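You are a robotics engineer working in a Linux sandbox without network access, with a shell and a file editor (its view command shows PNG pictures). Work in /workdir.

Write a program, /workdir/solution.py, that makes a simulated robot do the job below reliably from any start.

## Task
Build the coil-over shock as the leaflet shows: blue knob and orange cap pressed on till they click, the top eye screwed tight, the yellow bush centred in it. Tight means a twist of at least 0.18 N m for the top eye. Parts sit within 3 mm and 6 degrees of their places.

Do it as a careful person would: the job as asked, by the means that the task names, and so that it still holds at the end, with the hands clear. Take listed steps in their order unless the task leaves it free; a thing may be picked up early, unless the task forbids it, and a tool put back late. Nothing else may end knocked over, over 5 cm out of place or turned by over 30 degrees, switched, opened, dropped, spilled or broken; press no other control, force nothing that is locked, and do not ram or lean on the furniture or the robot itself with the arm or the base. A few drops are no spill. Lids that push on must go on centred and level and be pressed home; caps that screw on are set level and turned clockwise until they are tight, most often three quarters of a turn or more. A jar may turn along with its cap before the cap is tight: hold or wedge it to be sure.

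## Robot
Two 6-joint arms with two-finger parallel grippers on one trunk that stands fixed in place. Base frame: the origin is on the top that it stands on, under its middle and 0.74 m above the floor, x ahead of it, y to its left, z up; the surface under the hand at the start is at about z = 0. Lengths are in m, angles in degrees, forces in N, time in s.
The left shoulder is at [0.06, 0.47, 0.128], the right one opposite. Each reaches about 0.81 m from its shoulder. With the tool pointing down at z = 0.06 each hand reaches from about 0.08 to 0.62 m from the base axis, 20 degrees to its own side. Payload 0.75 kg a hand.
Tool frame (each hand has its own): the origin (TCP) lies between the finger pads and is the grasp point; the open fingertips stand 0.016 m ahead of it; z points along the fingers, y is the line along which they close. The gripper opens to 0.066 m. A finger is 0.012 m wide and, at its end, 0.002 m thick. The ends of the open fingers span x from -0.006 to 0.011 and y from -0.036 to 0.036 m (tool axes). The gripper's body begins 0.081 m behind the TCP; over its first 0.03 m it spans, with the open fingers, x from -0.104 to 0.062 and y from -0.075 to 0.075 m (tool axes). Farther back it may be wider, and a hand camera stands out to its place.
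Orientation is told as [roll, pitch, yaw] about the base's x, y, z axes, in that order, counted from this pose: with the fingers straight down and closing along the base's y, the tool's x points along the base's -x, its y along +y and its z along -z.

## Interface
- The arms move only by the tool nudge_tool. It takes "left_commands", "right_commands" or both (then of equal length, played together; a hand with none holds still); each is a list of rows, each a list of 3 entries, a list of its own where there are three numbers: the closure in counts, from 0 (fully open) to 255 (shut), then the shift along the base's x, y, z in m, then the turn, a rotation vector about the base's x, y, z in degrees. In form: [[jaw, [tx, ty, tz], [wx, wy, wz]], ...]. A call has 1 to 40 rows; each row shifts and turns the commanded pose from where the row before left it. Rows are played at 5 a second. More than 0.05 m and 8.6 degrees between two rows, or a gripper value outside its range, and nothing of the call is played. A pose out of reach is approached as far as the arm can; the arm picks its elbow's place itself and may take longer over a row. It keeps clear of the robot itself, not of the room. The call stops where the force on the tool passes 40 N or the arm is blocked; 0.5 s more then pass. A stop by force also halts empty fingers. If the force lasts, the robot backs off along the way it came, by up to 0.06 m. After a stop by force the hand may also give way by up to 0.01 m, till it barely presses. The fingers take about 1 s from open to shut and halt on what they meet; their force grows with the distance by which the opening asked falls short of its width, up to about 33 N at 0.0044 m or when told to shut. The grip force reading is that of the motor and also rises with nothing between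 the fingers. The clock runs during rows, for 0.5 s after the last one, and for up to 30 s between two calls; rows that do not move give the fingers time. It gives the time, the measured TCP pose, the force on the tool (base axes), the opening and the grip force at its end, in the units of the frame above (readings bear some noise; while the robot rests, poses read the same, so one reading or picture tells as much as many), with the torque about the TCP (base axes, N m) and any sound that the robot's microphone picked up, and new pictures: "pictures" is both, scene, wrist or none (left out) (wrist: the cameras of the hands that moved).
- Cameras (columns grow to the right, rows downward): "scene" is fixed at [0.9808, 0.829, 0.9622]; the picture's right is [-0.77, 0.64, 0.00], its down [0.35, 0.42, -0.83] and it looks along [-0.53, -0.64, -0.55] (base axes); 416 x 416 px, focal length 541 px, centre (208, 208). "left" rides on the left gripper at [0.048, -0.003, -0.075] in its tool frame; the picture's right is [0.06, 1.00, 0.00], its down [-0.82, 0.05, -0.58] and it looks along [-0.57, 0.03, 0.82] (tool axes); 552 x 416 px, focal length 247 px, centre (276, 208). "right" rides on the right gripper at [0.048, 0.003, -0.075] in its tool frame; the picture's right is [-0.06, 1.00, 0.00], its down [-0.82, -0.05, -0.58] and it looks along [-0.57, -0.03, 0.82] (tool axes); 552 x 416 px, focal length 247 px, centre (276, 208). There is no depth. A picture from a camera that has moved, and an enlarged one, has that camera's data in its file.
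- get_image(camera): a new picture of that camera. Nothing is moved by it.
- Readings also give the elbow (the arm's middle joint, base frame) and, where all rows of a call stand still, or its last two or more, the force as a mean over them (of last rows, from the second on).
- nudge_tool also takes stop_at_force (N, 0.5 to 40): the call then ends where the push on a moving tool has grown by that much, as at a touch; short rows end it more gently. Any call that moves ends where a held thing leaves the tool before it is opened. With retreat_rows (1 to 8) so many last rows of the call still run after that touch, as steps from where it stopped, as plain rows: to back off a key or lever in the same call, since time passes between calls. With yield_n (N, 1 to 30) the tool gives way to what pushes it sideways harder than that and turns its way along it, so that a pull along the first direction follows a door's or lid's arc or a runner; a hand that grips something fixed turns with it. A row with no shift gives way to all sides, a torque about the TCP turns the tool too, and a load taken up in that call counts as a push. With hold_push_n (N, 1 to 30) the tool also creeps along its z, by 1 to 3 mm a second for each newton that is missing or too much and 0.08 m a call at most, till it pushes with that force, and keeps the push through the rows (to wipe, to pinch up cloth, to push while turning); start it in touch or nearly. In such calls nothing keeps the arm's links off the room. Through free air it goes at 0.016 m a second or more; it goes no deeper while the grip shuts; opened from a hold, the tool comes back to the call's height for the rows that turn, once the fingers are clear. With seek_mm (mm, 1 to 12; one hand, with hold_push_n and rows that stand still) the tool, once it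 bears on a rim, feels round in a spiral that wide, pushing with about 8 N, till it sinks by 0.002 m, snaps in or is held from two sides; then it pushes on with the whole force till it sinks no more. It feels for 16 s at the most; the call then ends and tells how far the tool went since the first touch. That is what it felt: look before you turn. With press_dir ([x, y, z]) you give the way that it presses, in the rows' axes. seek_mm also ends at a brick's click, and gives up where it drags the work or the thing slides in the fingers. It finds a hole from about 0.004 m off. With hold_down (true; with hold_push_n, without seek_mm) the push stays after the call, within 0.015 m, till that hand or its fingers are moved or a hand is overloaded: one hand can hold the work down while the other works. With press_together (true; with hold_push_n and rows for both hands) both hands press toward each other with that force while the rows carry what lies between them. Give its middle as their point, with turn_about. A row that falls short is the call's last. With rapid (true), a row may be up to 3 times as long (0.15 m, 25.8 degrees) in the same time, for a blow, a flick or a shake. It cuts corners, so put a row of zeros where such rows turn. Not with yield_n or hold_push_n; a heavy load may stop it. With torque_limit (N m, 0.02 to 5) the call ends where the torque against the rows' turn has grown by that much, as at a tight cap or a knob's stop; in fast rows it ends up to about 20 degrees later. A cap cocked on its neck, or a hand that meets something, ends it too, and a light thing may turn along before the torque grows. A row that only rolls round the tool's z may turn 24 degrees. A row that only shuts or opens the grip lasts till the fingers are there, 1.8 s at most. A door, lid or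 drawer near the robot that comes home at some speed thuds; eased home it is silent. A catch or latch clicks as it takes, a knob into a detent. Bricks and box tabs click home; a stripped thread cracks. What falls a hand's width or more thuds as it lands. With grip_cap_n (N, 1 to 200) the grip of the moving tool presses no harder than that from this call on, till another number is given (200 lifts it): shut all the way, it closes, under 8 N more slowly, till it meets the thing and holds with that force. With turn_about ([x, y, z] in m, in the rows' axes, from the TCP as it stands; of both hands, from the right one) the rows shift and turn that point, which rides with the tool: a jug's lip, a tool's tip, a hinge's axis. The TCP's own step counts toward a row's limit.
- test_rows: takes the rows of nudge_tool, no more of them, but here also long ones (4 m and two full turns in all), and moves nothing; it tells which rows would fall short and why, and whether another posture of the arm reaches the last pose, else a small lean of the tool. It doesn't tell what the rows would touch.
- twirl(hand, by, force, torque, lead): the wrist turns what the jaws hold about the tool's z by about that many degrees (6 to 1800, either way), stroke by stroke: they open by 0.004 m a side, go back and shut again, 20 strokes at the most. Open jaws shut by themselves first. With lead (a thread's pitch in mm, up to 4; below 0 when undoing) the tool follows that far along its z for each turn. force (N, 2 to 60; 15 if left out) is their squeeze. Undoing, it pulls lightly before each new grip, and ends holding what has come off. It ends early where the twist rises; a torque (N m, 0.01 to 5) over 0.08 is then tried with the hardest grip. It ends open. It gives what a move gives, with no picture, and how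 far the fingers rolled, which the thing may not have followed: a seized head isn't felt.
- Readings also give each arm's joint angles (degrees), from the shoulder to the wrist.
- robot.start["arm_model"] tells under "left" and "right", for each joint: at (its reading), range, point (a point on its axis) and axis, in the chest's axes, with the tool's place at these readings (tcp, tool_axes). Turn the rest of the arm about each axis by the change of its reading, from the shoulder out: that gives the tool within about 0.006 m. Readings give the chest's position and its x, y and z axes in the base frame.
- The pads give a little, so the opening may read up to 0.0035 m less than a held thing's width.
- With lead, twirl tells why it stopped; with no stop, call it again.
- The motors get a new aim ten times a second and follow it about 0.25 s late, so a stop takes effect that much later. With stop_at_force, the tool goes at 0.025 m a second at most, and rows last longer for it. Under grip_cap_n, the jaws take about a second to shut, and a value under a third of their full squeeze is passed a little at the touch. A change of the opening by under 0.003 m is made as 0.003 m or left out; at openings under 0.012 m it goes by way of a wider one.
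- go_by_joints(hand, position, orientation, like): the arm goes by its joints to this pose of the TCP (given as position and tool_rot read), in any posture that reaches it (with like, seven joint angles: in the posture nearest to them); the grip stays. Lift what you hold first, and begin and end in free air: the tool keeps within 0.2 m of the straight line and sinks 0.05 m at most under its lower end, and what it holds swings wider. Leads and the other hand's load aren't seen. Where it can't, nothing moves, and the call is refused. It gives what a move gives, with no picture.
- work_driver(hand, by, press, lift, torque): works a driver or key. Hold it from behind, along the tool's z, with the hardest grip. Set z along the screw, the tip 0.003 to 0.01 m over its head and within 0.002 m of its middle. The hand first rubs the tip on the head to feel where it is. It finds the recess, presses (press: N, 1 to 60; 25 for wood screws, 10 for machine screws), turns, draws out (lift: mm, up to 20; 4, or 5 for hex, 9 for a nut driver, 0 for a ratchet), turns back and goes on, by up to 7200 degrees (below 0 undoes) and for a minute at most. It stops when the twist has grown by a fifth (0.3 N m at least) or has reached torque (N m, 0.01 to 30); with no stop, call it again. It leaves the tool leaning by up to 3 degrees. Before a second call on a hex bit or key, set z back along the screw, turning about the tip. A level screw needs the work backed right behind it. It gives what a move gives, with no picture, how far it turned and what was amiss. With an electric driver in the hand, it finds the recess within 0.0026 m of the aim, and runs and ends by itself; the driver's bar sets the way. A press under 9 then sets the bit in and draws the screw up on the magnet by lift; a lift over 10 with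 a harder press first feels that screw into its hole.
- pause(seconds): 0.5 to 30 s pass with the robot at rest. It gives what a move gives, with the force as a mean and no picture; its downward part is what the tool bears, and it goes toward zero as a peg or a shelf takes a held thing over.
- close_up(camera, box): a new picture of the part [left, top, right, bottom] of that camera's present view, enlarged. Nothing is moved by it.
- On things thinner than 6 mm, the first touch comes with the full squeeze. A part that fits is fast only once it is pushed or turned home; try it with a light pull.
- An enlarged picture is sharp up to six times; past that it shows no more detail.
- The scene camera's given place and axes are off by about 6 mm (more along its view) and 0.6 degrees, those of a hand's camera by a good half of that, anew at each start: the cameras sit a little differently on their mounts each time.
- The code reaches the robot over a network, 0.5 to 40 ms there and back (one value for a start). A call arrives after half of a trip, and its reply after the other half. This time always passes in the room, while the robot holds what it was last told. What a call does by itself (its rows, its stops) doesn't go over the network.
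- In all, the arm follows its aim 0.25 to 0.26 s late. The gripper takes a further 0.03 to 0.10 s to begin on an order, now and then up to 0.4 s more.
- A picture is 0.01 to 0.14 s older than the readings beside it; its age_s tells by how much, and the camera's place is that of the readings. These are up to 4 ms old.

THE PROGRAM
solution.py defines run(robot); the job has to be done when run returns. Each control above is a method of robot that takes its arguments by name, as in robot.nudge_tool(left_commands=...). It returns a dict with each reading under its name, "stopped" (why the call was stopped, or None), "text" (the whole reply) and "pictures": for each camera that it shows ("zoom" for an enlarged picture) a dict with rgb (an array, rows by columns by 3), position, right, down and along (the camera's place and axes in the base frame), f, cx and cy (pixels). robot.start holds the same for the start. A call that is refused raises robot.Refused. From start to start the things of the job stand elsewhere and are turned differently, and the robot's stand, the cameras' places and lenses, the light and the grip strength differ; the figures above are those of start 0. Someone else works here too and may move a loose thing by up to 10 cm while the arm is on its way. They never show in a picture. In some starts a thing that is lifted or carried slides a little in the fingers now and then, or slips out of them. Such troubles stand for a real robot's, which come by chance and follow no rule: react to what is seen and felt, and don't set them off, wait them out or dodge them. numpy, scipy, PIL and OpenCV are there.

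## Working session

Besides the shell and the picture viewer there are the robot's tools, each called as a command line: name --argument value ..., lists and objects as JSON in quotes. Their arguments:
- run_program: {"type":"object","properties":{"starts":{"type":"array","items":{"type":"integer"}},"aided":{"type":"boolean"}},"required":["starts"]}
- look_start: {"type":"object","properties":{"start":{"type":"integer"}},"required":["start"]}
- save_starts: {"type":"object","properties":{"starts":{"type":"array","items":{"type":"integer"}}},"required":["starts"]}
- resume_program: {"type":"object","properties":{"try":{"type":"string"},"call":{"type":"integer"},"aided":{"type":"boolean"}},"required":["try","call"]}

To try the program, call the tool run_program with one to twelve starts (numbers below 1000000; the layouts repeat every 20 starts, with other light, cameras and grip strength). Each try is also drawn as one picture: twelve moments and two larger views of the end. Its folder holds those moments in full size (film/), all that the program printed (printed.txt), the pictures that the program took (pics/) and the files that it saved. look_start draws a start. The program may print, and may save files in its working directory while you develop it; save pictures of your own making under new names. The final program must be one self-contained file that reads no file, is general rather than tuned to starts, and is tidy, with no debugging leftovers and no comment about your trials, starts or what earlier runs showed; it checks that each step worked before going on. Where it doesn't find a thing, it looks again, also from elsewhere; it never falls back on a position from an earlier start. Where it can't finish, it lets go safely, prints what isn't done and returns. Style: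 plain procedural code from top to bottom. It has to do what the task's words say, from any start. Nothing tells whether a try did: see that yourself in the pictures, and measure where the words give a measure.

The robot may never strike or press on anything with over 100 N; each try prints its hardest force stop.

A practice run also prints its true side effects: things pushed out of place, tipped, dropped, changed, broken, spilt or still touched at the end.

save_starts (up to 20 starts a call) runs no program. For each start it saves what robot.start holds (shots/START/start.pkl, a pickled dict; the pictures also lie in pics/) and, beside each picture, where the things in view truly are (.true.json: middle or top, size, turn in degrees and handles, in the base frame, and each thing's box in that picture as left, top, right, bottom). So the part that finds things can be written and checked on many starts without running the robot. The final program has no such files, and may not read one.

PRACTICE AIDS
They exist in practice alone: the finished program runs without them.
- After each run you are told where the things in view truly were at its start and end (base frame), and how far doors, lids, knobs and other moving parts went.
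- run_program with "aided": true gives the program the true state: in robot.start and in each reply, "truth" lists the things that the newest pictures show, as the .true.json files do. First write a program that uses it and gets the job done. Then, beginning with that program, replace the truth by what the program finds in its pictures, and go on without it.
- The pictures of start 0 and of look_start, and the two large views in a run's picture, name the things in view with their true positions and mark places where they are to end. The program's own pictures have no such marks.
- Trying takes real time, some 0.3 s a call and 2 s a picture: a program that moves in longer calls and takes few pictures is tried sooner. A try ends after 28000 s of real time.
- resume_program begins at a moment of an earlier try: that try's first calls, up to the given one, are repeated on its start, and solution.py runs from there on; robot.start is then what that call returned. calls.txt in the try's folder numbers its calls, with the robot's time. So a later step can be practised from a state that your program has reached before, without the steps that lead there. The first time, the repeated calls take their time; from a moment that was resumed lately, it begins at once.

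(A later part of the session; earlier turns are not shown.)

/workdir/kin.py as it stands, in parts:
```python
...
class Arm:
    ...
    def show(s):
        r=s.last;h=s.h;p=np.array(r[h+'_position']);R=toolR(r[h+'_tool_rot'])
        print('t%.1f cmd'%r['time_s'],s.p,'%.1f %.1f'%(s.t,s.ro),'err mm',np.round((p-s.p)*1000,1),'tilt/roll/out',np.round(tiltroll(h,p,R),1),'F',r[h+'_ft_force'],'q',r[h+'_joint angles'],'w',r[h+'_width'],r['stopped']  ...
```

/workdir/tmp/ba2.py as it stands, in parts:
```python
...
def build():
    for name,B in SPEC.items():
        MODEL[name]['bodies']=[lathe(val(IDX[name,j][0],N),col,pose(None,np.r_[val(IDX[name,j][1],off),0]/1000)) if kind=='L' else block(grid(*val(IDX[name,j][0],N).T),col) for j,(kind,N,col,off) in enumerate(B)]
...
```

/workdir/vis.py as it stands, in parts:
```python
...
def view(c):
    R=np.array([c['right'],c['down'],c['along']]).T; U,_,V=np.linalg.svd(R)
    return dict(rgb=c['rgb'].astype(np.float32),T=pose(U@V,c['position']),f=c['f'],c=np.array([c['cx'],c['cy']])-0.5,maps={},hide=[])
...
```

View /workdir/tmp/a.png

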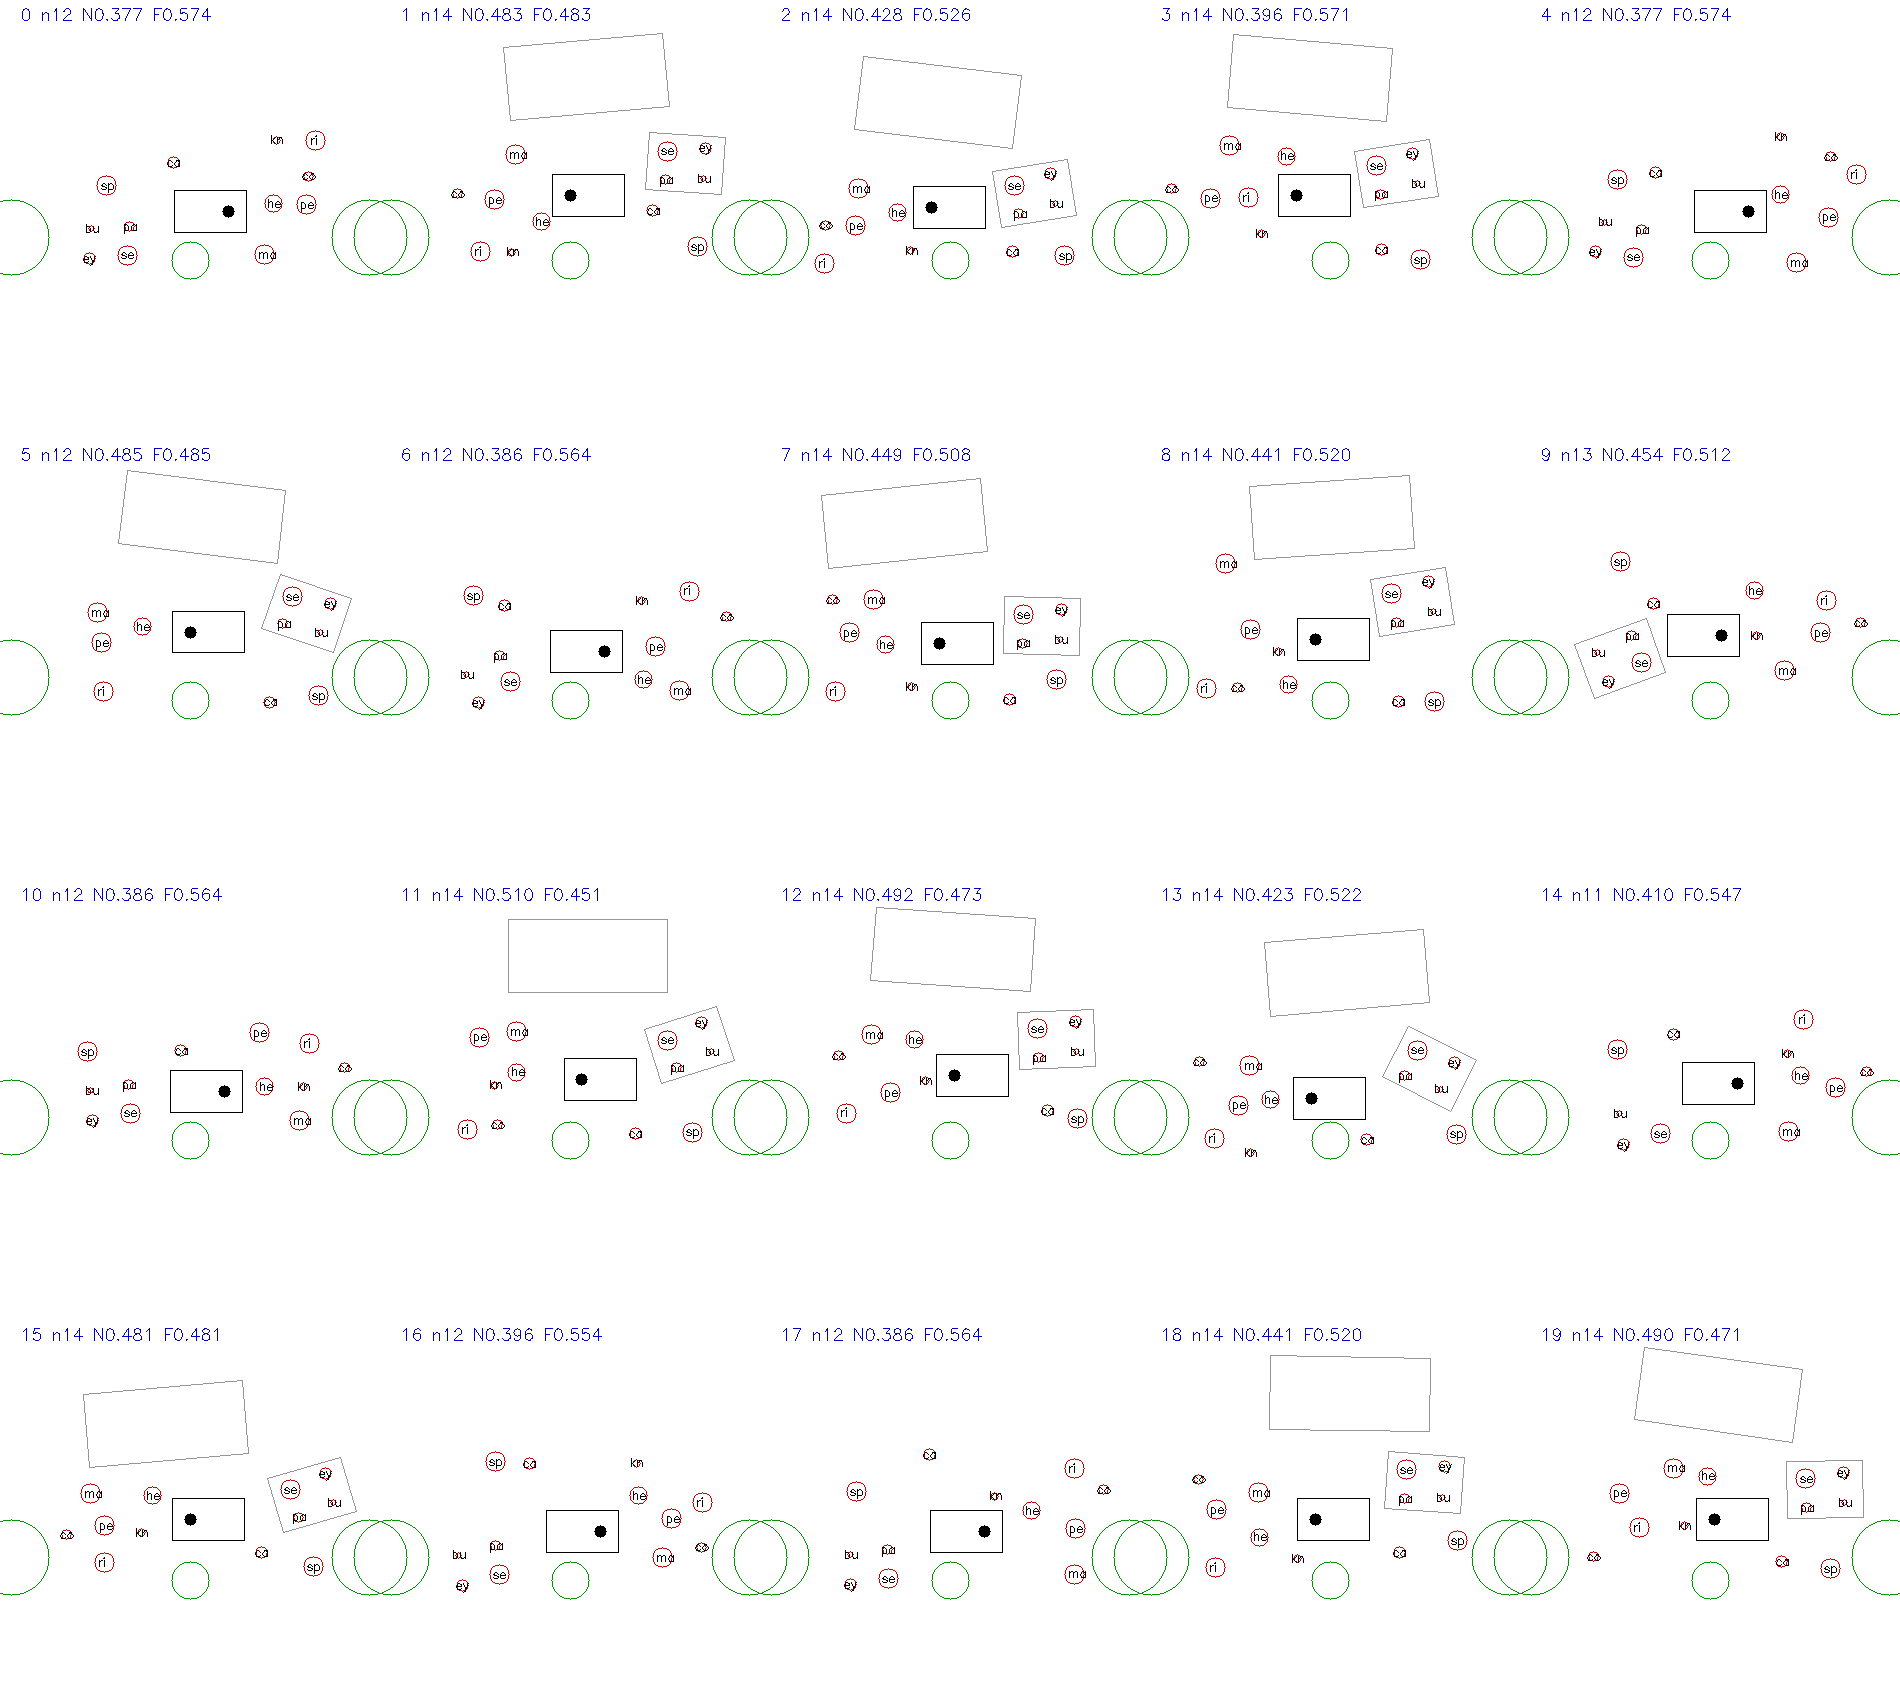

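```bash
mkdir -p /workdir/src /workdir/old && cd /workdir
cat > src/p0_head.py <<'E'
"""Build the coil-over shock on its jig, in the order of the leaflet.

The jig and the parts are found by fitting their shapes to the edges in the pictures. Each such
fit also corrects a model of the arms, whose readings are some millimetres and degrees off.
Poses are 4 x 4 matrices in the base frame; shapes are given in millimetres.
"""
import cv2
import numpy as np
from scipy.spatial import ConvexHull
from scipy.spatial.transform import Rotation

MM = 0.001
DEG = np.pi / 180
UP = np.array([0.0, 0.0, 1.0])
RNG = np.random.default_rng(0)


# ---------------------------------------------------------------------------------------------
# Geometry
# ---------------------------------------------------------------------------------------------

def norm(v):
    return np.linalg.norm(v, axis=-1)


def unit(v):
    return v / (norm(v)[..., None] + 1e-12)


def ramp(x, low, high):
    return np.clip((x - low) / (high - low), 0, 1)


def wrap(angle, period=2 * np.pi):
    return (angle + period / 2) % period - period / 2


def grid(xs, ys, zs):
    return np.stack(np.meshgrid(xs, ys, zs, indexing='ij'), -1).reshape(-1, 3).astype(float)


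def rot(vector):
    return Rotation.from_rotvec(vector).as_matrix()


def rotvec(R):
    return Rotation.from_matrix(R).as_rotvec()


def ry(angle):
    c, s = np.cos(angle), np.sin(angle)
    return np.array([[c, 0, s], [0, 1.0, 0], [-s, 0, c]])


def rz(angle):
    c, s = np.cos(angle), np.sin(angle)
    return np.array([[c, -s, 0], [s, c, 0], [0, 0, 1.0]])


def heading(v):
    return np.arctan2(v[1], v[0])


def pose(R=np.eye(3), place=(0, 0, 0)):
    T = np.eye(4)
    T[:3, :3], T[:3, 3] = R, place
    return T


def inv(T):
    return pose(T[:3, :3].T, -T[:3, :3].T @ T[:3, 3])


def apply(T, points):
    return np.asarray(points) @ T[:3, :3].T + T[:3, 3]


def shifted(T, shift):
    return pose(T[:3, :3], T[:3, 3] + shift)


def nudged(T, change):
    """T after a shift and a turn about its own origin, both in base axes."""
    return pose(rot(change[3:]) @ T[:3, :3], T[:3, 3] + change[:3])


def gap(T, T0):
    """The change that takes T0 to T."""
    return np.r_[T[:3, 3] - T0[:3, 3], rotvec(T[:3, :3] @ T0[:3, :3].T)]


def lean(T):
    """The angle between a pose's z axis and the vertical."""
    return np.arccos(np.clip(T[2, 2], -1, 1))


def spread(mm, degrees):
    """Covariance of a pose from the standard deviations of its shift and turn."""
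    return np.diag(np.r_[np.ones(3) * mm * MM, np.ones(3) * degrees * DEG] ** 2)
E
cat > src/p1_shapes.py <<'E'
# ---------------------------------------------------------------------------------------------
# Shapes
# ---------------------------------------------------------------------------------------------

def lathe(profile, colour='', T=np.eye(4)):
    """A body of revolution, from the corners r, z, r, z, ... of its section."""
    return dict(profile=np.reshape(profile, (-1, 2)) * MM, T=T, colour=colour)


def block(corners, colour=''):
    """A convex body."""
    corners = np.asarray(corners) * MM
    hull = ConvexHull(corners)
    lines = [corners[np.intersect1d(hull.simplices[i], hull.simplices[j])]
             for i, others in enumerate(hull.neighbors) for j in others
             if j > i and hull.equations[i, :3] @ hull.equations[j, :3] < 0.999]
    return dict(planes=hull.equations, lines=lines, colour=colour)


def tube(inner, outer, height, colour=''):
    return lathe([inner, 0, outer, 0, outer, height, inner, height], colour)


TABLE_TOP = 2 * MM
PEG_TOP = 22 * MM
ROD_TIP = 258.3 * MM
BODY_TOP = 172.7 * MM
STEM_TOP = 131.5 * MM
RESERVOIR = np.array([85, 0, 0]) * MM
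BOLTS = grid([-36, 132], [-44, 44], [0]) * MM
SIDEWAYS = rot([np.pi / 2, 0, 0])
EYE_MIDDLE = np.array([0, 0, 31]) * MM

JIG = [
    lathe([0, 52.3, 21, 52.3, 21, 82.6, 0, 82.6]),
    lathe([0, 82.6, 16.5, 82.6, 16.5, 165.4, 0, 165.4], 'dark'),
    lathe([0, 165.4, 14.1, 165.4, 14.1, 169.1, 11, 172.7, 5.9, 172.7, 5.9, 241.6, 4.8, 242.5,
           4.8, 257.2, 4, 258.3, 0, 258.3]),
    lathe([0, 52.2, 17.9, 52.2, 17.9, 118.2, 15, 122.3, 0, 122.3], 'gold', pose(place=RESERVOIR)),
    lathe([0, 122.3, 3.5, 122.3, 3.5, 131.5, 0, 131.5], '', pose(place=RESERVOIR)),
    block(grid([-46.9, 142.9], [-55, 55], [2, 10.4]), 'dark'),
    block(grid([-18.2, 18.2], [-23, -11.4], [12.8, 48.1]), 'blue'),
    block(grid([-18.2, 18.2], [11.4, 23], [12.8, 48.1]), 'blue'),
] + [lathe([0, 12.4, 7.7, 12.4, 7.7, 13.4, 0, 13.4], 'gold', pose(place=p)) for p in BOLTS]

SHAPE = {
    'knob': [lathe([0, 0, 12, 0, 12, 13, 10, 15, 0, 15], 'blue')],
    'ring': [tube(17.5, 27.7, 12, 'gold')],
    'seat': [lathe([17.6, 0, 27, 0, 27, 4, 20.2, 4, 20.2, 7, 18.5, 9, 17.6, 9])],
    'helper': [tube(21.5, 26, 28, 'blue')],
    'coupler': [lathe([17.4, 0, 18.5, 0, 20.2, 2, 20.2, 5.5, 27.3, 5.5, 27.3, 12.7, 20.2, 12.7,
                       20.2, 16, 18.5, 18, 17.4, 18], 'dark')],
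    'cap': [lathe([14.3, 0, 16.9, 0, 16.9, 12, 6.3, 12, 6.3, 8, 14.3, 8], 'orange')],
    'packer': [tube(6.3, 15.4, 5, 'green')],
    'cone': [lathe([6.3, 0, 15.4, 0, 15.4, 13, 12.5, 14.7, 9.7, 30, 6.3, 30], 'gold')],
    'spring': [tube(21.5, 27.5, 102, 'red')],
    'perch': [lathe([6.4, 0, 18.5, 0, 20.3, 2, 20.3, 5.8, 27, 5.8, 27, 13.2, 6.4, 13.2])]
    + [lathe([0, 13.2, 3.3, 13.2], 'dark', pose(place=rz(a * 60 * DEG)[:, 0] * 18.5 * MM))
       for a in range(0)],
    'eye': [lathe([10.2, -11, 16, -11, 16, 11, 10.2, 11], 'dark', pose(SIDEWAYS, EYE_MIDDLE)),
            lathe([0, 0, 10, 0, 10, 17, 0, 17], 'dark')],
    'bush': [lathe([0, -16, 8, -16, 10, -13, 10, 13, 8, 16, 0, 16], 'gold',
                   pose(SIDEWAYS, [0, 0, 10 * MM]))],
}

FINGER_LINES = np.array([[[10.3, 0, 14.5], [-0.3, 0, 14.8]], [[-0.7, 0, 13.5], [-7.3, 0, -24]],
                         [[10.3, 0, 13], [16.5, 11.8, -16.3]], [[9.4, 0, -21.5], [13.8, 0, -37.8]]])
FINGER_SOLIDS = [
    block(np.r_[grid([-1.5, 11.5], [-0.3, 2], [15.5]), grid([-15, 23], [-0.3, 24], [-45]),
                grid([-15, 23], [-0.3, 24], [-70])]),
    block(np.r_[grid([20, 29], [-0.3, 34], [-46]), grid([20, 36], [-0.3, 34], [-57, -70])]),
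]
MIRROR = np.diag([1.0, -1, 1, 1])


def finger_outline(width):
    """The fingers' sharp edges, in the tool frame."""
    lines = FINGER_LINES * MM + [0, width / 2, 0]
    return [dict(lines=np.r_[lines, lines * [1, -1, 1]], colour='')]
E
cat > src/p2_vision.py <<'E'
# ---------------------------------------------------------------------------------------------
# Fitting shapes to pictures
# ---------------------------------------------------------------------------------------------

HUES = dict(gold=(37, 11, 0.3, 0.5), blue=(-135, 20, 0.25, 0.45), red=(0, 11, 0.35, 0.55),
            orange=(15, 9, 0.3, 0.45), green=(130, 30, 0.2, 0.35))


def project(view, points):
    """Pixels and depths of points."""
    local = apply(inv(view['T']), points)
    depth = local[..., 2]
    return view['centre'] + view['f'] * local[..., :2] / np.maximum(depth, 1e-4)[..., None], depth


def in_picture(view, points, margin=3):
    uv, depth = project(view, points)
    size = np.array(view['rgb'].shape[1::-1]) - 1
    return (depth > 0.02) & (uv > margin).all(-1) & (uv < size - margin).all(-1)


def sample(image, uv):
    where = np.clip(uv, -9, 9999).astype(np.float32).reshape(len(uv), -1, 2)
    values = cv2.remap(image, where[..., 0], where[..., 1], cv2.INTER_LINEAR,
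                       borderMode=cv2.BORDER_REPLICATE)
    return values.reshape(uv.shape[:-1] + image.shape[2:])


def table_colour(view):
    """The table's colour in this picture, which serves as its white."""
    points = grid(np.linspace(0, 0.33, 23), np.linspace(-0.4, 0.4, 55), [0])
    seen = sample(view['rgb'], project(view, points)[0])[in_picture(view, points)]
    red, green, blue = seen.T
    seen = seen[(green > 1.02 * red) & (blue < 1.25 * green) & (green > 70)]
    if len(seen) < 20:
        return view['white']
    return np.median(seen[seen[:, 1] >= np.percentile(seen[:, 1], 30)], 0)


def layer(view, name):
    """A map made from the picture: edge directions, or how well each pixel has a colour."""
    if name in view['layers']:
        return view['layers'][name]
    if name == 'soft':
        out = cv2.GaussianBlur(view['rgb'], (0, 0), 0.7)
    elif name == 'fine':
        level = np.log(cv2.GaussianBlur(view['rgb'], (0, 0), 1.2) + 40)
        gx, gy = cv2.Sobel(level, -1, 1, 0) / 8, cv2.Sobel(level, -1, 0, 1) / 8
        out = np.dstack([(gx * gx - gy * gy).sum(2), (2 * gx * gy).sum(2)])
        out = out / (norm(out)[..., None] + 0.025 ** 2)
    elif name == 'coarse':
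        out = 1.5 * cv2.GaussianBlur(layer(view, 'fine'), (0, 0), 3)
    elif name == 'hsv':
        even = (layer(view, 'soft') + 6) / (view['white'] + 6)
        r, g, b = np.moveaxis(even, 2, 0)
        value = even.max(2)
        out = np.dstack([np.arctan2(3 ** 0.5 * (g - b), 2 * r - g - b) / DEG,
                         (value - even.min(2)) / np.maximum(value, 0.25), value])
    else:
        hue, saturation, value = np.moveaxis(layer(view, 'hsv'), 2, 0)
        if name in HUES:
            middle, half, dull, full = HUES[name]
            out = ramp(abs(wrap(hue - middle, 360)), half + 8, half) * ramp(saturation, dull, full)
        elif name == 'dark':
            out = ramp(value, 0.7, 0.45) * ramp(saturation, 0.55, 0.4)
        else:
            out = ramp(value, 0.5, 0.65) * ramp(saturation, 0.25, 0.15)
    view['layers'][name] = out.astype(np.float32)
    return view['layers'][name]


def cast_lathe(body, eye, rays):
    o, d = apply(inv(body['T']), eye), rays @ body['T'][:3, :3]
    (r0, z0), (r1, z1) = body['profile'].T, np.roll(body['profile'], -1, 0).T
    flat = abs(z1 - z0) < 1e-6
    slope = (r1 - r0) / np.where(flat, 1, z1 - z0)
    radius, growth = r0 + slope * (o[2] - z0), slope * d[:, 2:]
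    a = (d[:, :2] ** 2).sum(1, keepdims=True) - growth ** 2
    b = (d[:, :2] @ o[:2])[:, None] - radius * growth
    root = np.sqrt(b * b - a * (o[:2] @ o[:2] - radius ** 2))
    t = (z0 - o[2]) / d[:, 2:]
    r = np.hypot(o[0] + t * d[:, :1], o[1] + t * d[:, 1:2])
    hits = [np.where(flat & (t > 0) & ((r - r0) * (r - r1) <= 0), t, np.inf)]
    for t in ((-b - root) / a, (-b + root) / a):
        z = o[2] + t * d[:, 2:]
        hit = ~flat & (t > 0) & ((z - z0) * (z - z1) <= 0) & (r0 + r1 > 0)
        hits.append(np.where(hit, t, np.inf))
    return np.hstack(hits).min(1)


def cast_block(body, eye, rays):
    slope = rays @ body['planes'][:, :3].T
    t = -(body['planes'] @ np.r_[eye, 1]) / slope
    enter, leave = np.where(slope < 0, t, 0).max(1), np.where(slope > 0, t, np.inf).min(1)
    return np.where(enter < leave, enter, np.inf)


def cast_wire(body, eye, rays):
    beads = body['wire'] - eye
    along = rays @ beads.T
    inside = body['radius'] ** 2 - ((beads ** 2).sum(1) - along ** 2)
    return np.where(inside > 0, along - np.sqrt(inside), np.inf).min(1)


def cast(shape, eye, rays):
    """How far unit rays go till they meet a shape."""
    reach = np.full(len(rays), np.inf)
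    with np.errstate(all='ignore'):
        for body in shape:
            for kind, caster in (('profile', cast_lathe), ('planes', cast_block),
                                 ('wire', cast_wire)):
                if kind in body:
                    reach = np.minimum(reach, caster(body, eye, rays))
    return reach


def along_line(a, b, step):
    """Rows of point and direction."""
    count = max(1, int(norm(b - a) / step))
    points = a + np.outer((np.arange(count) + 0.5) / count, b - a)
    return np.c_[points, np.tile(unit(b - a), (count, 1))]


def body_edges(body, eye, step):
    """Points and directions on a body's rims and on its outline as seen from the eye."""
    if 'lines' in body:
        return np.vstack([along_line(a, b, step) for a, b in body['lines']])
    if 'wire' in body:
        every = max(1, round(step / norm(body['wire'][1] - body['wire'][0])))
        points, runs = body['wire'][::every], unit(np.gradient(body['wire'], axis=0))[::every]
        aside = unit(np.cross(points - eye, runs)) * body['radius']
        return np.r_[np.c_[points + aside, runs], np.c_[points - aside, runs]]
    o = apply(inv(body['T']), eye)
    rows = []
    for (r0, z0), (r1, z1) in zip(body['profile'], np.roll(body['profile'], -1, 0)):
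        if r0 > 0:
            count = max(8, int(2 * np.pi * r0 / step))
            a = heading(o) + (np.arange(count) + 0.5) * 2 * np.pi / count
            c, s = np.cos(a), np.sin(a)
            rows.append(np.c_[r0 * c, r0 * s, z0 + 0 * a, -s, c, 0 * a])
        if abs(z1 - z0) > step / 2 and r0 + r1 > 0:
            cosine = (r0 + (r1 - r0) / (z1 - z0) * (o[2] - z0)) / max(norm(o[:2]), 1e-6)
            for side in (1, -1) if abs(cosine) < 1 else ():
                R = rz(heading(o) + side * np.arccos(cosine))
                rows.append(along_line(R @ [r0, 0, z0], R @ [r1, 0, z1], step))
    rows = np.vstack(rows)
    return np.c_[apply(body['T'], rows[:, :3]), rows[:, 3:] @ body['T'][:3, :3].T]


def unhidden(view, points):
    """Which points lie in the picture with nothing known in front of them."""
    seen = in_picture(view, points)
    eye = view['T'][:3, 3]
    for shape, T in view['screens']:
        rays = points[seen] - eye
        seen[seen] = cast(shape, apply(inv(T), eye), unit(rays) @ T[:3, :3]) > norm(rays) - MM
    return seen


def visible_edges(view, shape, T, spacing=4.0):
    """The edges of a shape that the view should show, every few pixels, in the shape's frame."""
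    eye = apply(inv(T), view['T'][:3, 3])
    step = spacing * max(norm(eye - [0, 0, np.clip(eye[2], 0, 0.1)]), 0.06) / view['f']
    found = [body_edges(body, eye, step) for body in shape]
    colour = np.repeat([body['colour'] for body in shape], [len(rows) for rows in found])
    points, runs = np.hsplit(np.vstack(found), 2)
    rays = points - eye
    across = np.cross(unit(rays), runs)
    keep = np.flatnonzero(unhidden(view, apply(T, points)) & (norm(across) > 0.15))
    across = unit(across)
    sides = np.array([cast(shape, eye, unit(rays[keep] + s * across[keep])) - norm(rays[keep])
                      for s in (0.2 * MM, -0.2 * MM)])
    across[keep] *= np.where(sides[1] > sides[0], -1, 1)[:, None]
    outline = (sides > 0.1).sum(0) == 1
    chosen = sides.max(0) > -MM
    if outline.any():
        uv = project(view, apply(T, points[keep]))[0]
        chosen &= outline | (norm(uv[:, None] - uv[outline]).min(1) > 0.7 * spacing)
    keep = keep[chosen]
    return dict(points=points[keep], runs=runs[keep], across=across[keep],
                outline=outline[chosen], colour=colour[keep])


def picture_edges(view, edges, T):
    """Pixels and outward normals of edges, and how they move along these with the pose."""
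    points = apply(T, edges['points'])
    uv, depth = project(view, points)
    run, out = [project(view, apply(T, edges['points'] + 0.1 * MM * edges[key]))[0] - uv
                for key in ('runs', 'across')]
    normals = unit(run[:, ::-1] * [-1, 1])
    normals *= np.sign((out * normals).sum(1))[:, None]
    slope = np.c_[normals * view['f'], -(normals * (uv - view['centre'])).sum(1)] / depth[:, None]
    slope = slope @ view['T'][:3, :3].T
    return uv, normals, np.c_[slope, np.cross(points - T[:3, 3], slope)]


def support(view, edges, normals, uv, level):
    """How well each of several sets of pixels lies on edges of the right direction and colour."""
    nx, ny = normals.T
    score = np.maximum((sample(layer(view, level), uv) * np.c_[nx ** 2 - ny ** 2, 2 * nx * ny])
                       .sum(-1), 0)
    for colour in set(edges['colour'][edges['outline']]) - {''}:
        k = edges['outline'] & (edges['colour'] == colour)
        out = (4 if level == 'coarse' else 2) * normals[k]
        tint = layer(view, colour)
        score[:, k] += 0.7 * sample(tint, uv[:, k] - out) - 0.5 * sample(tint, uv[:, k] + out)
    weights = 1.0 + edges['outline']
    return score @ weights / weights.sum()


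def nearby_steps(view, uv, normals, reach=6):
    """Offsets and strengths of the colour steps along each normal."""
    offsets = np.arange(-reach - 2, reach + 3.0)
    line = uv[:, None] + offsets[:, None] * normals[:, None]
    aside = 1.5 * normals[:, None, ::-1] * [1, -1]
    colours = sum(sample(layer(view, 'soft'), line + k * aside) for k in (-1, 0, 1)) / 3
    rise = norm(colours[:, 2:] - colours[:, :-2])
    a, b, c = rise[:, :-2], rise[:, 1:-1], rise[:, 2:]
    contrast = (b / (colours[:, 2:-2].mean(2) + 40)) ** 2
    peak = np.clip(0.5 * (a - c) / np.minimum(a - 2 * b + c, -1e-6), -0.5, 0.5)
    return offsets[2:-2] + peak, np.where((b > a) & (b >= c), contrast / (contrast + 0.01), 0)


def best_peaks(scores, count):
    scores = scores.astype(np.float32)
    peaks = np.argwhere(scores == cv2.dilate(scores, np.ones((5, 5))))
    return tuple(peaks[np.argsort(-scores[tuple(peaks.T)])[:count]].T)


def rough_fits(view, shape, T0, cov, count):
    """Likely poses within the spread: slide the shape over the picture, then sample around."""
    edges = visible_edges(view, shape, T0, 6.0)
    if len(edges['points']) < 10:
        return []
    some = RNG.permutation(len(edges['points']))[:160]
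    edges = {key: values[some] for key, values in edges.items()}
    uv, normals, J = picture_edges(view, edges, T0)
    prior = np.linalg.inv(cov)
    reach = np.clip(3 * np.percentile((J @ cov * J).sum(1), 80) ** 0.5, 4, 120)
    steps = np.arange(-reach, reach + 1, max(2, reach / 25))
    slides = np.stack(np.meshgrid(steps, steps), -1)
    changes = slides @ np.linalg.solve(J.T @ J + 100 * prior, J.T @ normals).T
    scores = support(view, edges, normals, uv + slides.reshape(-1, 1, 2), 'coarse')
    scores = scores.reshape(slides.shape[:2]) - 0.004 * (changes @ prior * changes).sum(-1)
    arms = edges['points'] @ T0[:3, :3].T
    found = []
    for mean in changes[best_peaks(scores, count)]:
        scatter = np.linalg.inv(prior + J.T @ J / len(J) / 100)
        for level in 3 * ['coarse'] + 4 * ['fine']:
            tried = np.r_[[mean], mean + RNG.normal(size=(300, 6)) @ np.linalg.cholesky(scatter).T]
            points = arms @ rot(-tried[:, 3:]) + (T0[:3, 3] + tried[:, :3])[:, None]
            score = support(view, edges, normals, project(view, points)[0], level)
            best = tried[np.argsort(0.004 * (tried @ prior * tried).sum(1) - score)[:20]]
            mean, scatter = (best[0] + best.mean(0)) / 2, 0.25 * scatter + 0.75 * np.cov(best.T)
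        found.append(nudged(T0, mean))
    return found


def fine_fit(view, shape, T, T0, cov):
    """Draw the shape's edges onto the nearest colour steps."""
    prior = np.linalg.inv(cov)
    for widths in ((2, 1.7, 1.4, 1.2, 1.2), (1.2, 1, 0.8, 0.8, 0.8, 0.8)):
        edges = visible_edges(view, shape, T)
        if len(edges['points']) < 10:
            return None
        uv, normals, J = picture_edges(view, edges, T)
        offsets, strength = nearby_steps(view, uv, normals)
        weights = 1.0 + edges['outline']
        back, change = gap(T0, T), np.zeros(6)
        for width in widths:
            pull = strength * np.exp(-0.5 * ((offsets - (J @ change)[:, None]) / width) ** 2)
            trust = weights / (pull.sum(1) + 0.15) / (12.5 * width ** 2)
            info = J.T * (trust * pull.sum(1)) @ J
            change = np.linalg.solve(info + prior,
                                     J.T @ (trust * (pull * offsets).sum(1)) + prior @ back)
        T = nudged(T, change)
    hits = (strength * np.exp(-0.5 * (offsets - (J @ change)[:, None]) ** 2)).max(1)
    score = hits @ weights / weights.sum()
    surprise = (change - back) @ prior @ (change - back)
    uv = project(view, apply(T, edges['points']))[0]
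    rank = score + 0.5 * support(view, edges, normals, uv[None], 'fine')[0] - 0.005 * surprise
    return dict(T=T, info=info, score=score, rank=rank, surprise=surprise, count=len(hits))


def best_of(fits):
    return max((f for f in fits if f), key=lambda f: f['rank'], default=None)


def fit(view, shape, T0, cov, tries=2):
    """The pose of a shape that is expected at T0 with this covariance, or None."""
    starts = [T0] + (rough_fits(view, shape, T0, cov, tries) if tries else [])
    return best_of(fine_fit(view, shape, T, T0, cov) for T in starts)
E
cat > src/p3_model.py <<'E'
# ---------------------------------------------------------------------------------------------
# The arms' geometry and its errors
# ---------------------------------------------------------------------------------------------

HANDS = ('left', 'right')
SHOULDER = dict(left=np.array([0.06, 0.47, 0.128]), right=np.array([0.06, -0.47, 0.128]))
JOINT_SIGN = dict(left=np.array([-1, 1, 1, -1, 1, -1]), right=np.ones(6))
UPPER_ARM, FOREARM, WRIST_TO_TCP = np.array([0.06, 0, 0.3]), 0.3, 0.1997
JOINT_LOW = np.array([-170, -95, 16, -110, -100, -165]) * DEG
JOINT_HIGH = np.array([170, 66, 168, 110, 123, 165]) * DEG
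STIFFNESS = np.array([43, 265, 227, 78, 37, 10.4])
TOOL_AT_ZERO = np.diag([-1.0, 1, -1])

# The errors that are estimated: for each arm its joints' zeros, its base's shift and lean, the
# give of elbow and wrist, and the camera's mount; then the scene camera; then the jig's place.
ARM_ERRORS = np.r_[np.array([1, 0.5, 1, 3, 1.5, 2.5]) * DEG, np.array([4, 4, 2]) * MM,
                   0.4 * DEG, 0.4 * DEG, 0.6 * DEG, 0.2 * DEG, 3 * [3.5 * MM], 3 * [0.3 * DEG]]
ERRORS = np.r_[ARM_ERRORS, ARM_ERRORS, 3 * [7 * MM], 3 * [0.6 * DEG], 0.015, 0.015, 3 * DEG]
SLOT = dict(left=slice(0, 19), right=slice(19, 38), scene=slice(38, 44), jig=slice(44, 47))


def chain(hand, q):
    """The tool's nominal pose, and a point on each joint's axis and that axis."""
    waist = rz(q[0])
    upper = waist @ ry(q[1])
    fore = upper @ ry(q[2])
    wrist = fore @ rz(q[3]) @ ry(q[4])
    shoulder = SHOULDER[hand]
    elbow = shoulder + upper @ UPPER_ARM
    centre = elbow + FOREARM * fore[:, 2]
    T = pose(wrist @ rz(q[5]), centre + WRIST_TO_TCP * wrist[:, 2])
    axes = np.array([UP, upper[:, 1], fore[:, 1], fore[:, 2], wrist[:, 1], wrist[:, 2]])
    return T, np.array([shoulder, shoulder, elbow, centre, centre, centre]), axes


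def jacobian(hand, q):
    T, points, axes = chain(hand, q)
    return np.r_[np.cross(axes, T[:3, 3] - points).T, axes.T]


def levers(q):
    """How far the upper arm, the forearm and the hand each reach out sideways."""
    pitch = q[1] + q[2]
    hand = np.sin(pitch) * np.cos(q[4]) + np.cos(pitch) * np.sin(q[4]) * np.cos(q[3])
    return np.array([(ry(q[1]) @ UPPER_ARM)[0], FOREARM * np.sin(pitch), WRIST_TO_TCP * hand])


def base_error(hand, x):
    errors = x[SLOT[hand]]
    R = rot(np.r_[errors[9:11], 0])
    return pose(R, SHOULDER[hand] + errors[6:9] - R @ SHOULDER[hand])


def tool_pose(hand, q, x):
    """The tool's true pose at these joint readings, given the errors x."""
    errors = x[SLOT[hand]]
    _, fore, tool = levers(q) / [1, FOREARM, WRIST_TO_TCP]
    give = np.array([0, 0, errors[11] * (fore + 0.35 * tool - 1.1), 0, errors[12] * tool, 0])
    return base_error(hand, x) @ chain(hand, q + errors[:6] + give)[0]


def jig_pose(x):
    along, aside, yaw = x[SLOT['jig']]
    return pose(rz(yaw), [along, aside, 0])


def converge(hand, T, q, forward, slack=8 * DEG):
    """Joints near q that bring forward(q) to T; the wrist doesn't swing for a slight turn."""
    weights = np.r_[3 * [1 / (0.1 * MM)], 3 * [1 / (0.2 * DEG)]]
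    seed = q
    for _ in range(4):
        A = np.r_[jacobian(hand, q) * weights[:, None], np.eye(6) / slack]
        b = np.r_[gap(T, forward(q)) * weights, (seed - q) / slack]
        q = q + np.linalg.lstsq(A, b, rcond=None)[0]
    return q


def posture(hand, T, x):
    """Joint readings for a true pose, with the elbow up and the forearm little rolled, or None."""
    T = inv(base_error(hand, x)) @ T
    centre = T[:3, 3] - WRIST_TO_TCP * T[:3, 2] - SHOULDER[hand]
    out, upper, kink = norm(centre[:2]), norm(UPPER_ARM), np.arctan2(UPPER_ARM[0], UPPER_ARM[2])
    cosine = (centre @ centre - upper ** 2 - FOREARM ** 2) / (2 * upper * FOREARM)
    if abs(cosine) > 1 or out < 0.06:
        return None
    bend = np.arccos(cosine)
    rise = np.arctan2(out, centre[2]) - np.arctan2(FOREARM * np.sin(bend), upper + FOREARM * cosine)
    R = (rz(heading(centre)) @ ry(rise + bend)).T @ T[:3, :3]
    roll = wrap(heading(R[:, 2]), np.pi) if norm(R[:2, 2]) > 0.03 else 0.0
    R = rz(roll).T @ R
    pitch = np.arctan2(R[0, 2], R[2, 2])
    q = np.array([heading(centre), rise - kink, bend + kink, roll, pitch,
                  heading((ry(pitch).T @ R)[:, 0])]) - x[SLOT[hand]][:6]
    return q if (q > JOINT_LOW).all() and (q < JOINT_HIGH).all() else None


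def camera_pose(view, x):
    """The true pose of the camera that took a picture, given the errors x."""
    camera = view['camera']
    mount = x[SLOT[camera]][-6:]
    T = view['given'] @ pose(rot(mount[3:]), mount[:3])
    if camera == 'scene':
        return T
    return tool_pose(camera, view['q'], x) @ inv(chain(camera, view['q'])[0]) @ T


def sight(w, view, shape, where, slack, tries=2):
    """Fit a shape that should lie at where(x), give or take the slack and the model's doubt."""
    x = w['x']
    view['T'] = camera_pose(view, x)
    T0, J = where(x), np.zeros((6, len(x)))
    for i in np.r_[SLOT[view['camera']], SLOT['jig']]:
        other = x + 1e-5 * np.eye(len(x))[i]
        J[:, i] = gap(view['T'] @ inv(camera_pose(view, other)) @ where(other), T0) / 1e-5
    cov = J @ w['doubt'] @ J.T + slack
    found = fit(view, shape, T0, cov, tries)
    return found and dict(found, expected=T0, J=J, cov=cov, local=inv(view['T']) @ found['T'])


def learn(w, view, found):
    """Correct the errors by a sighting, and give the thing's true pose."""
    prior = np.linalg.inv(found['cov'])
    gain = w['doubt'] @ found['J'].T @ prior
    w['x'] = w['x'] + gain @ gap(found['T'], found['expected'])
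    w['doubt'] = w['doubt'] - gain @ (found['cov'] - np.linalg.inv(found['info'] + prior)) @ gain.T
    if view['camera'] in HANDS:
        drifting = np.r_[SLOT[view['camera']]][:11]
        w['doubt'][drifting, drifting] += (0.02 * ERRORS[drifting]) ** 2
    view['T'] = camera_pose(view, w['x'])
    return view['T'] @ found['local']
E
```

```text
(no output)
```

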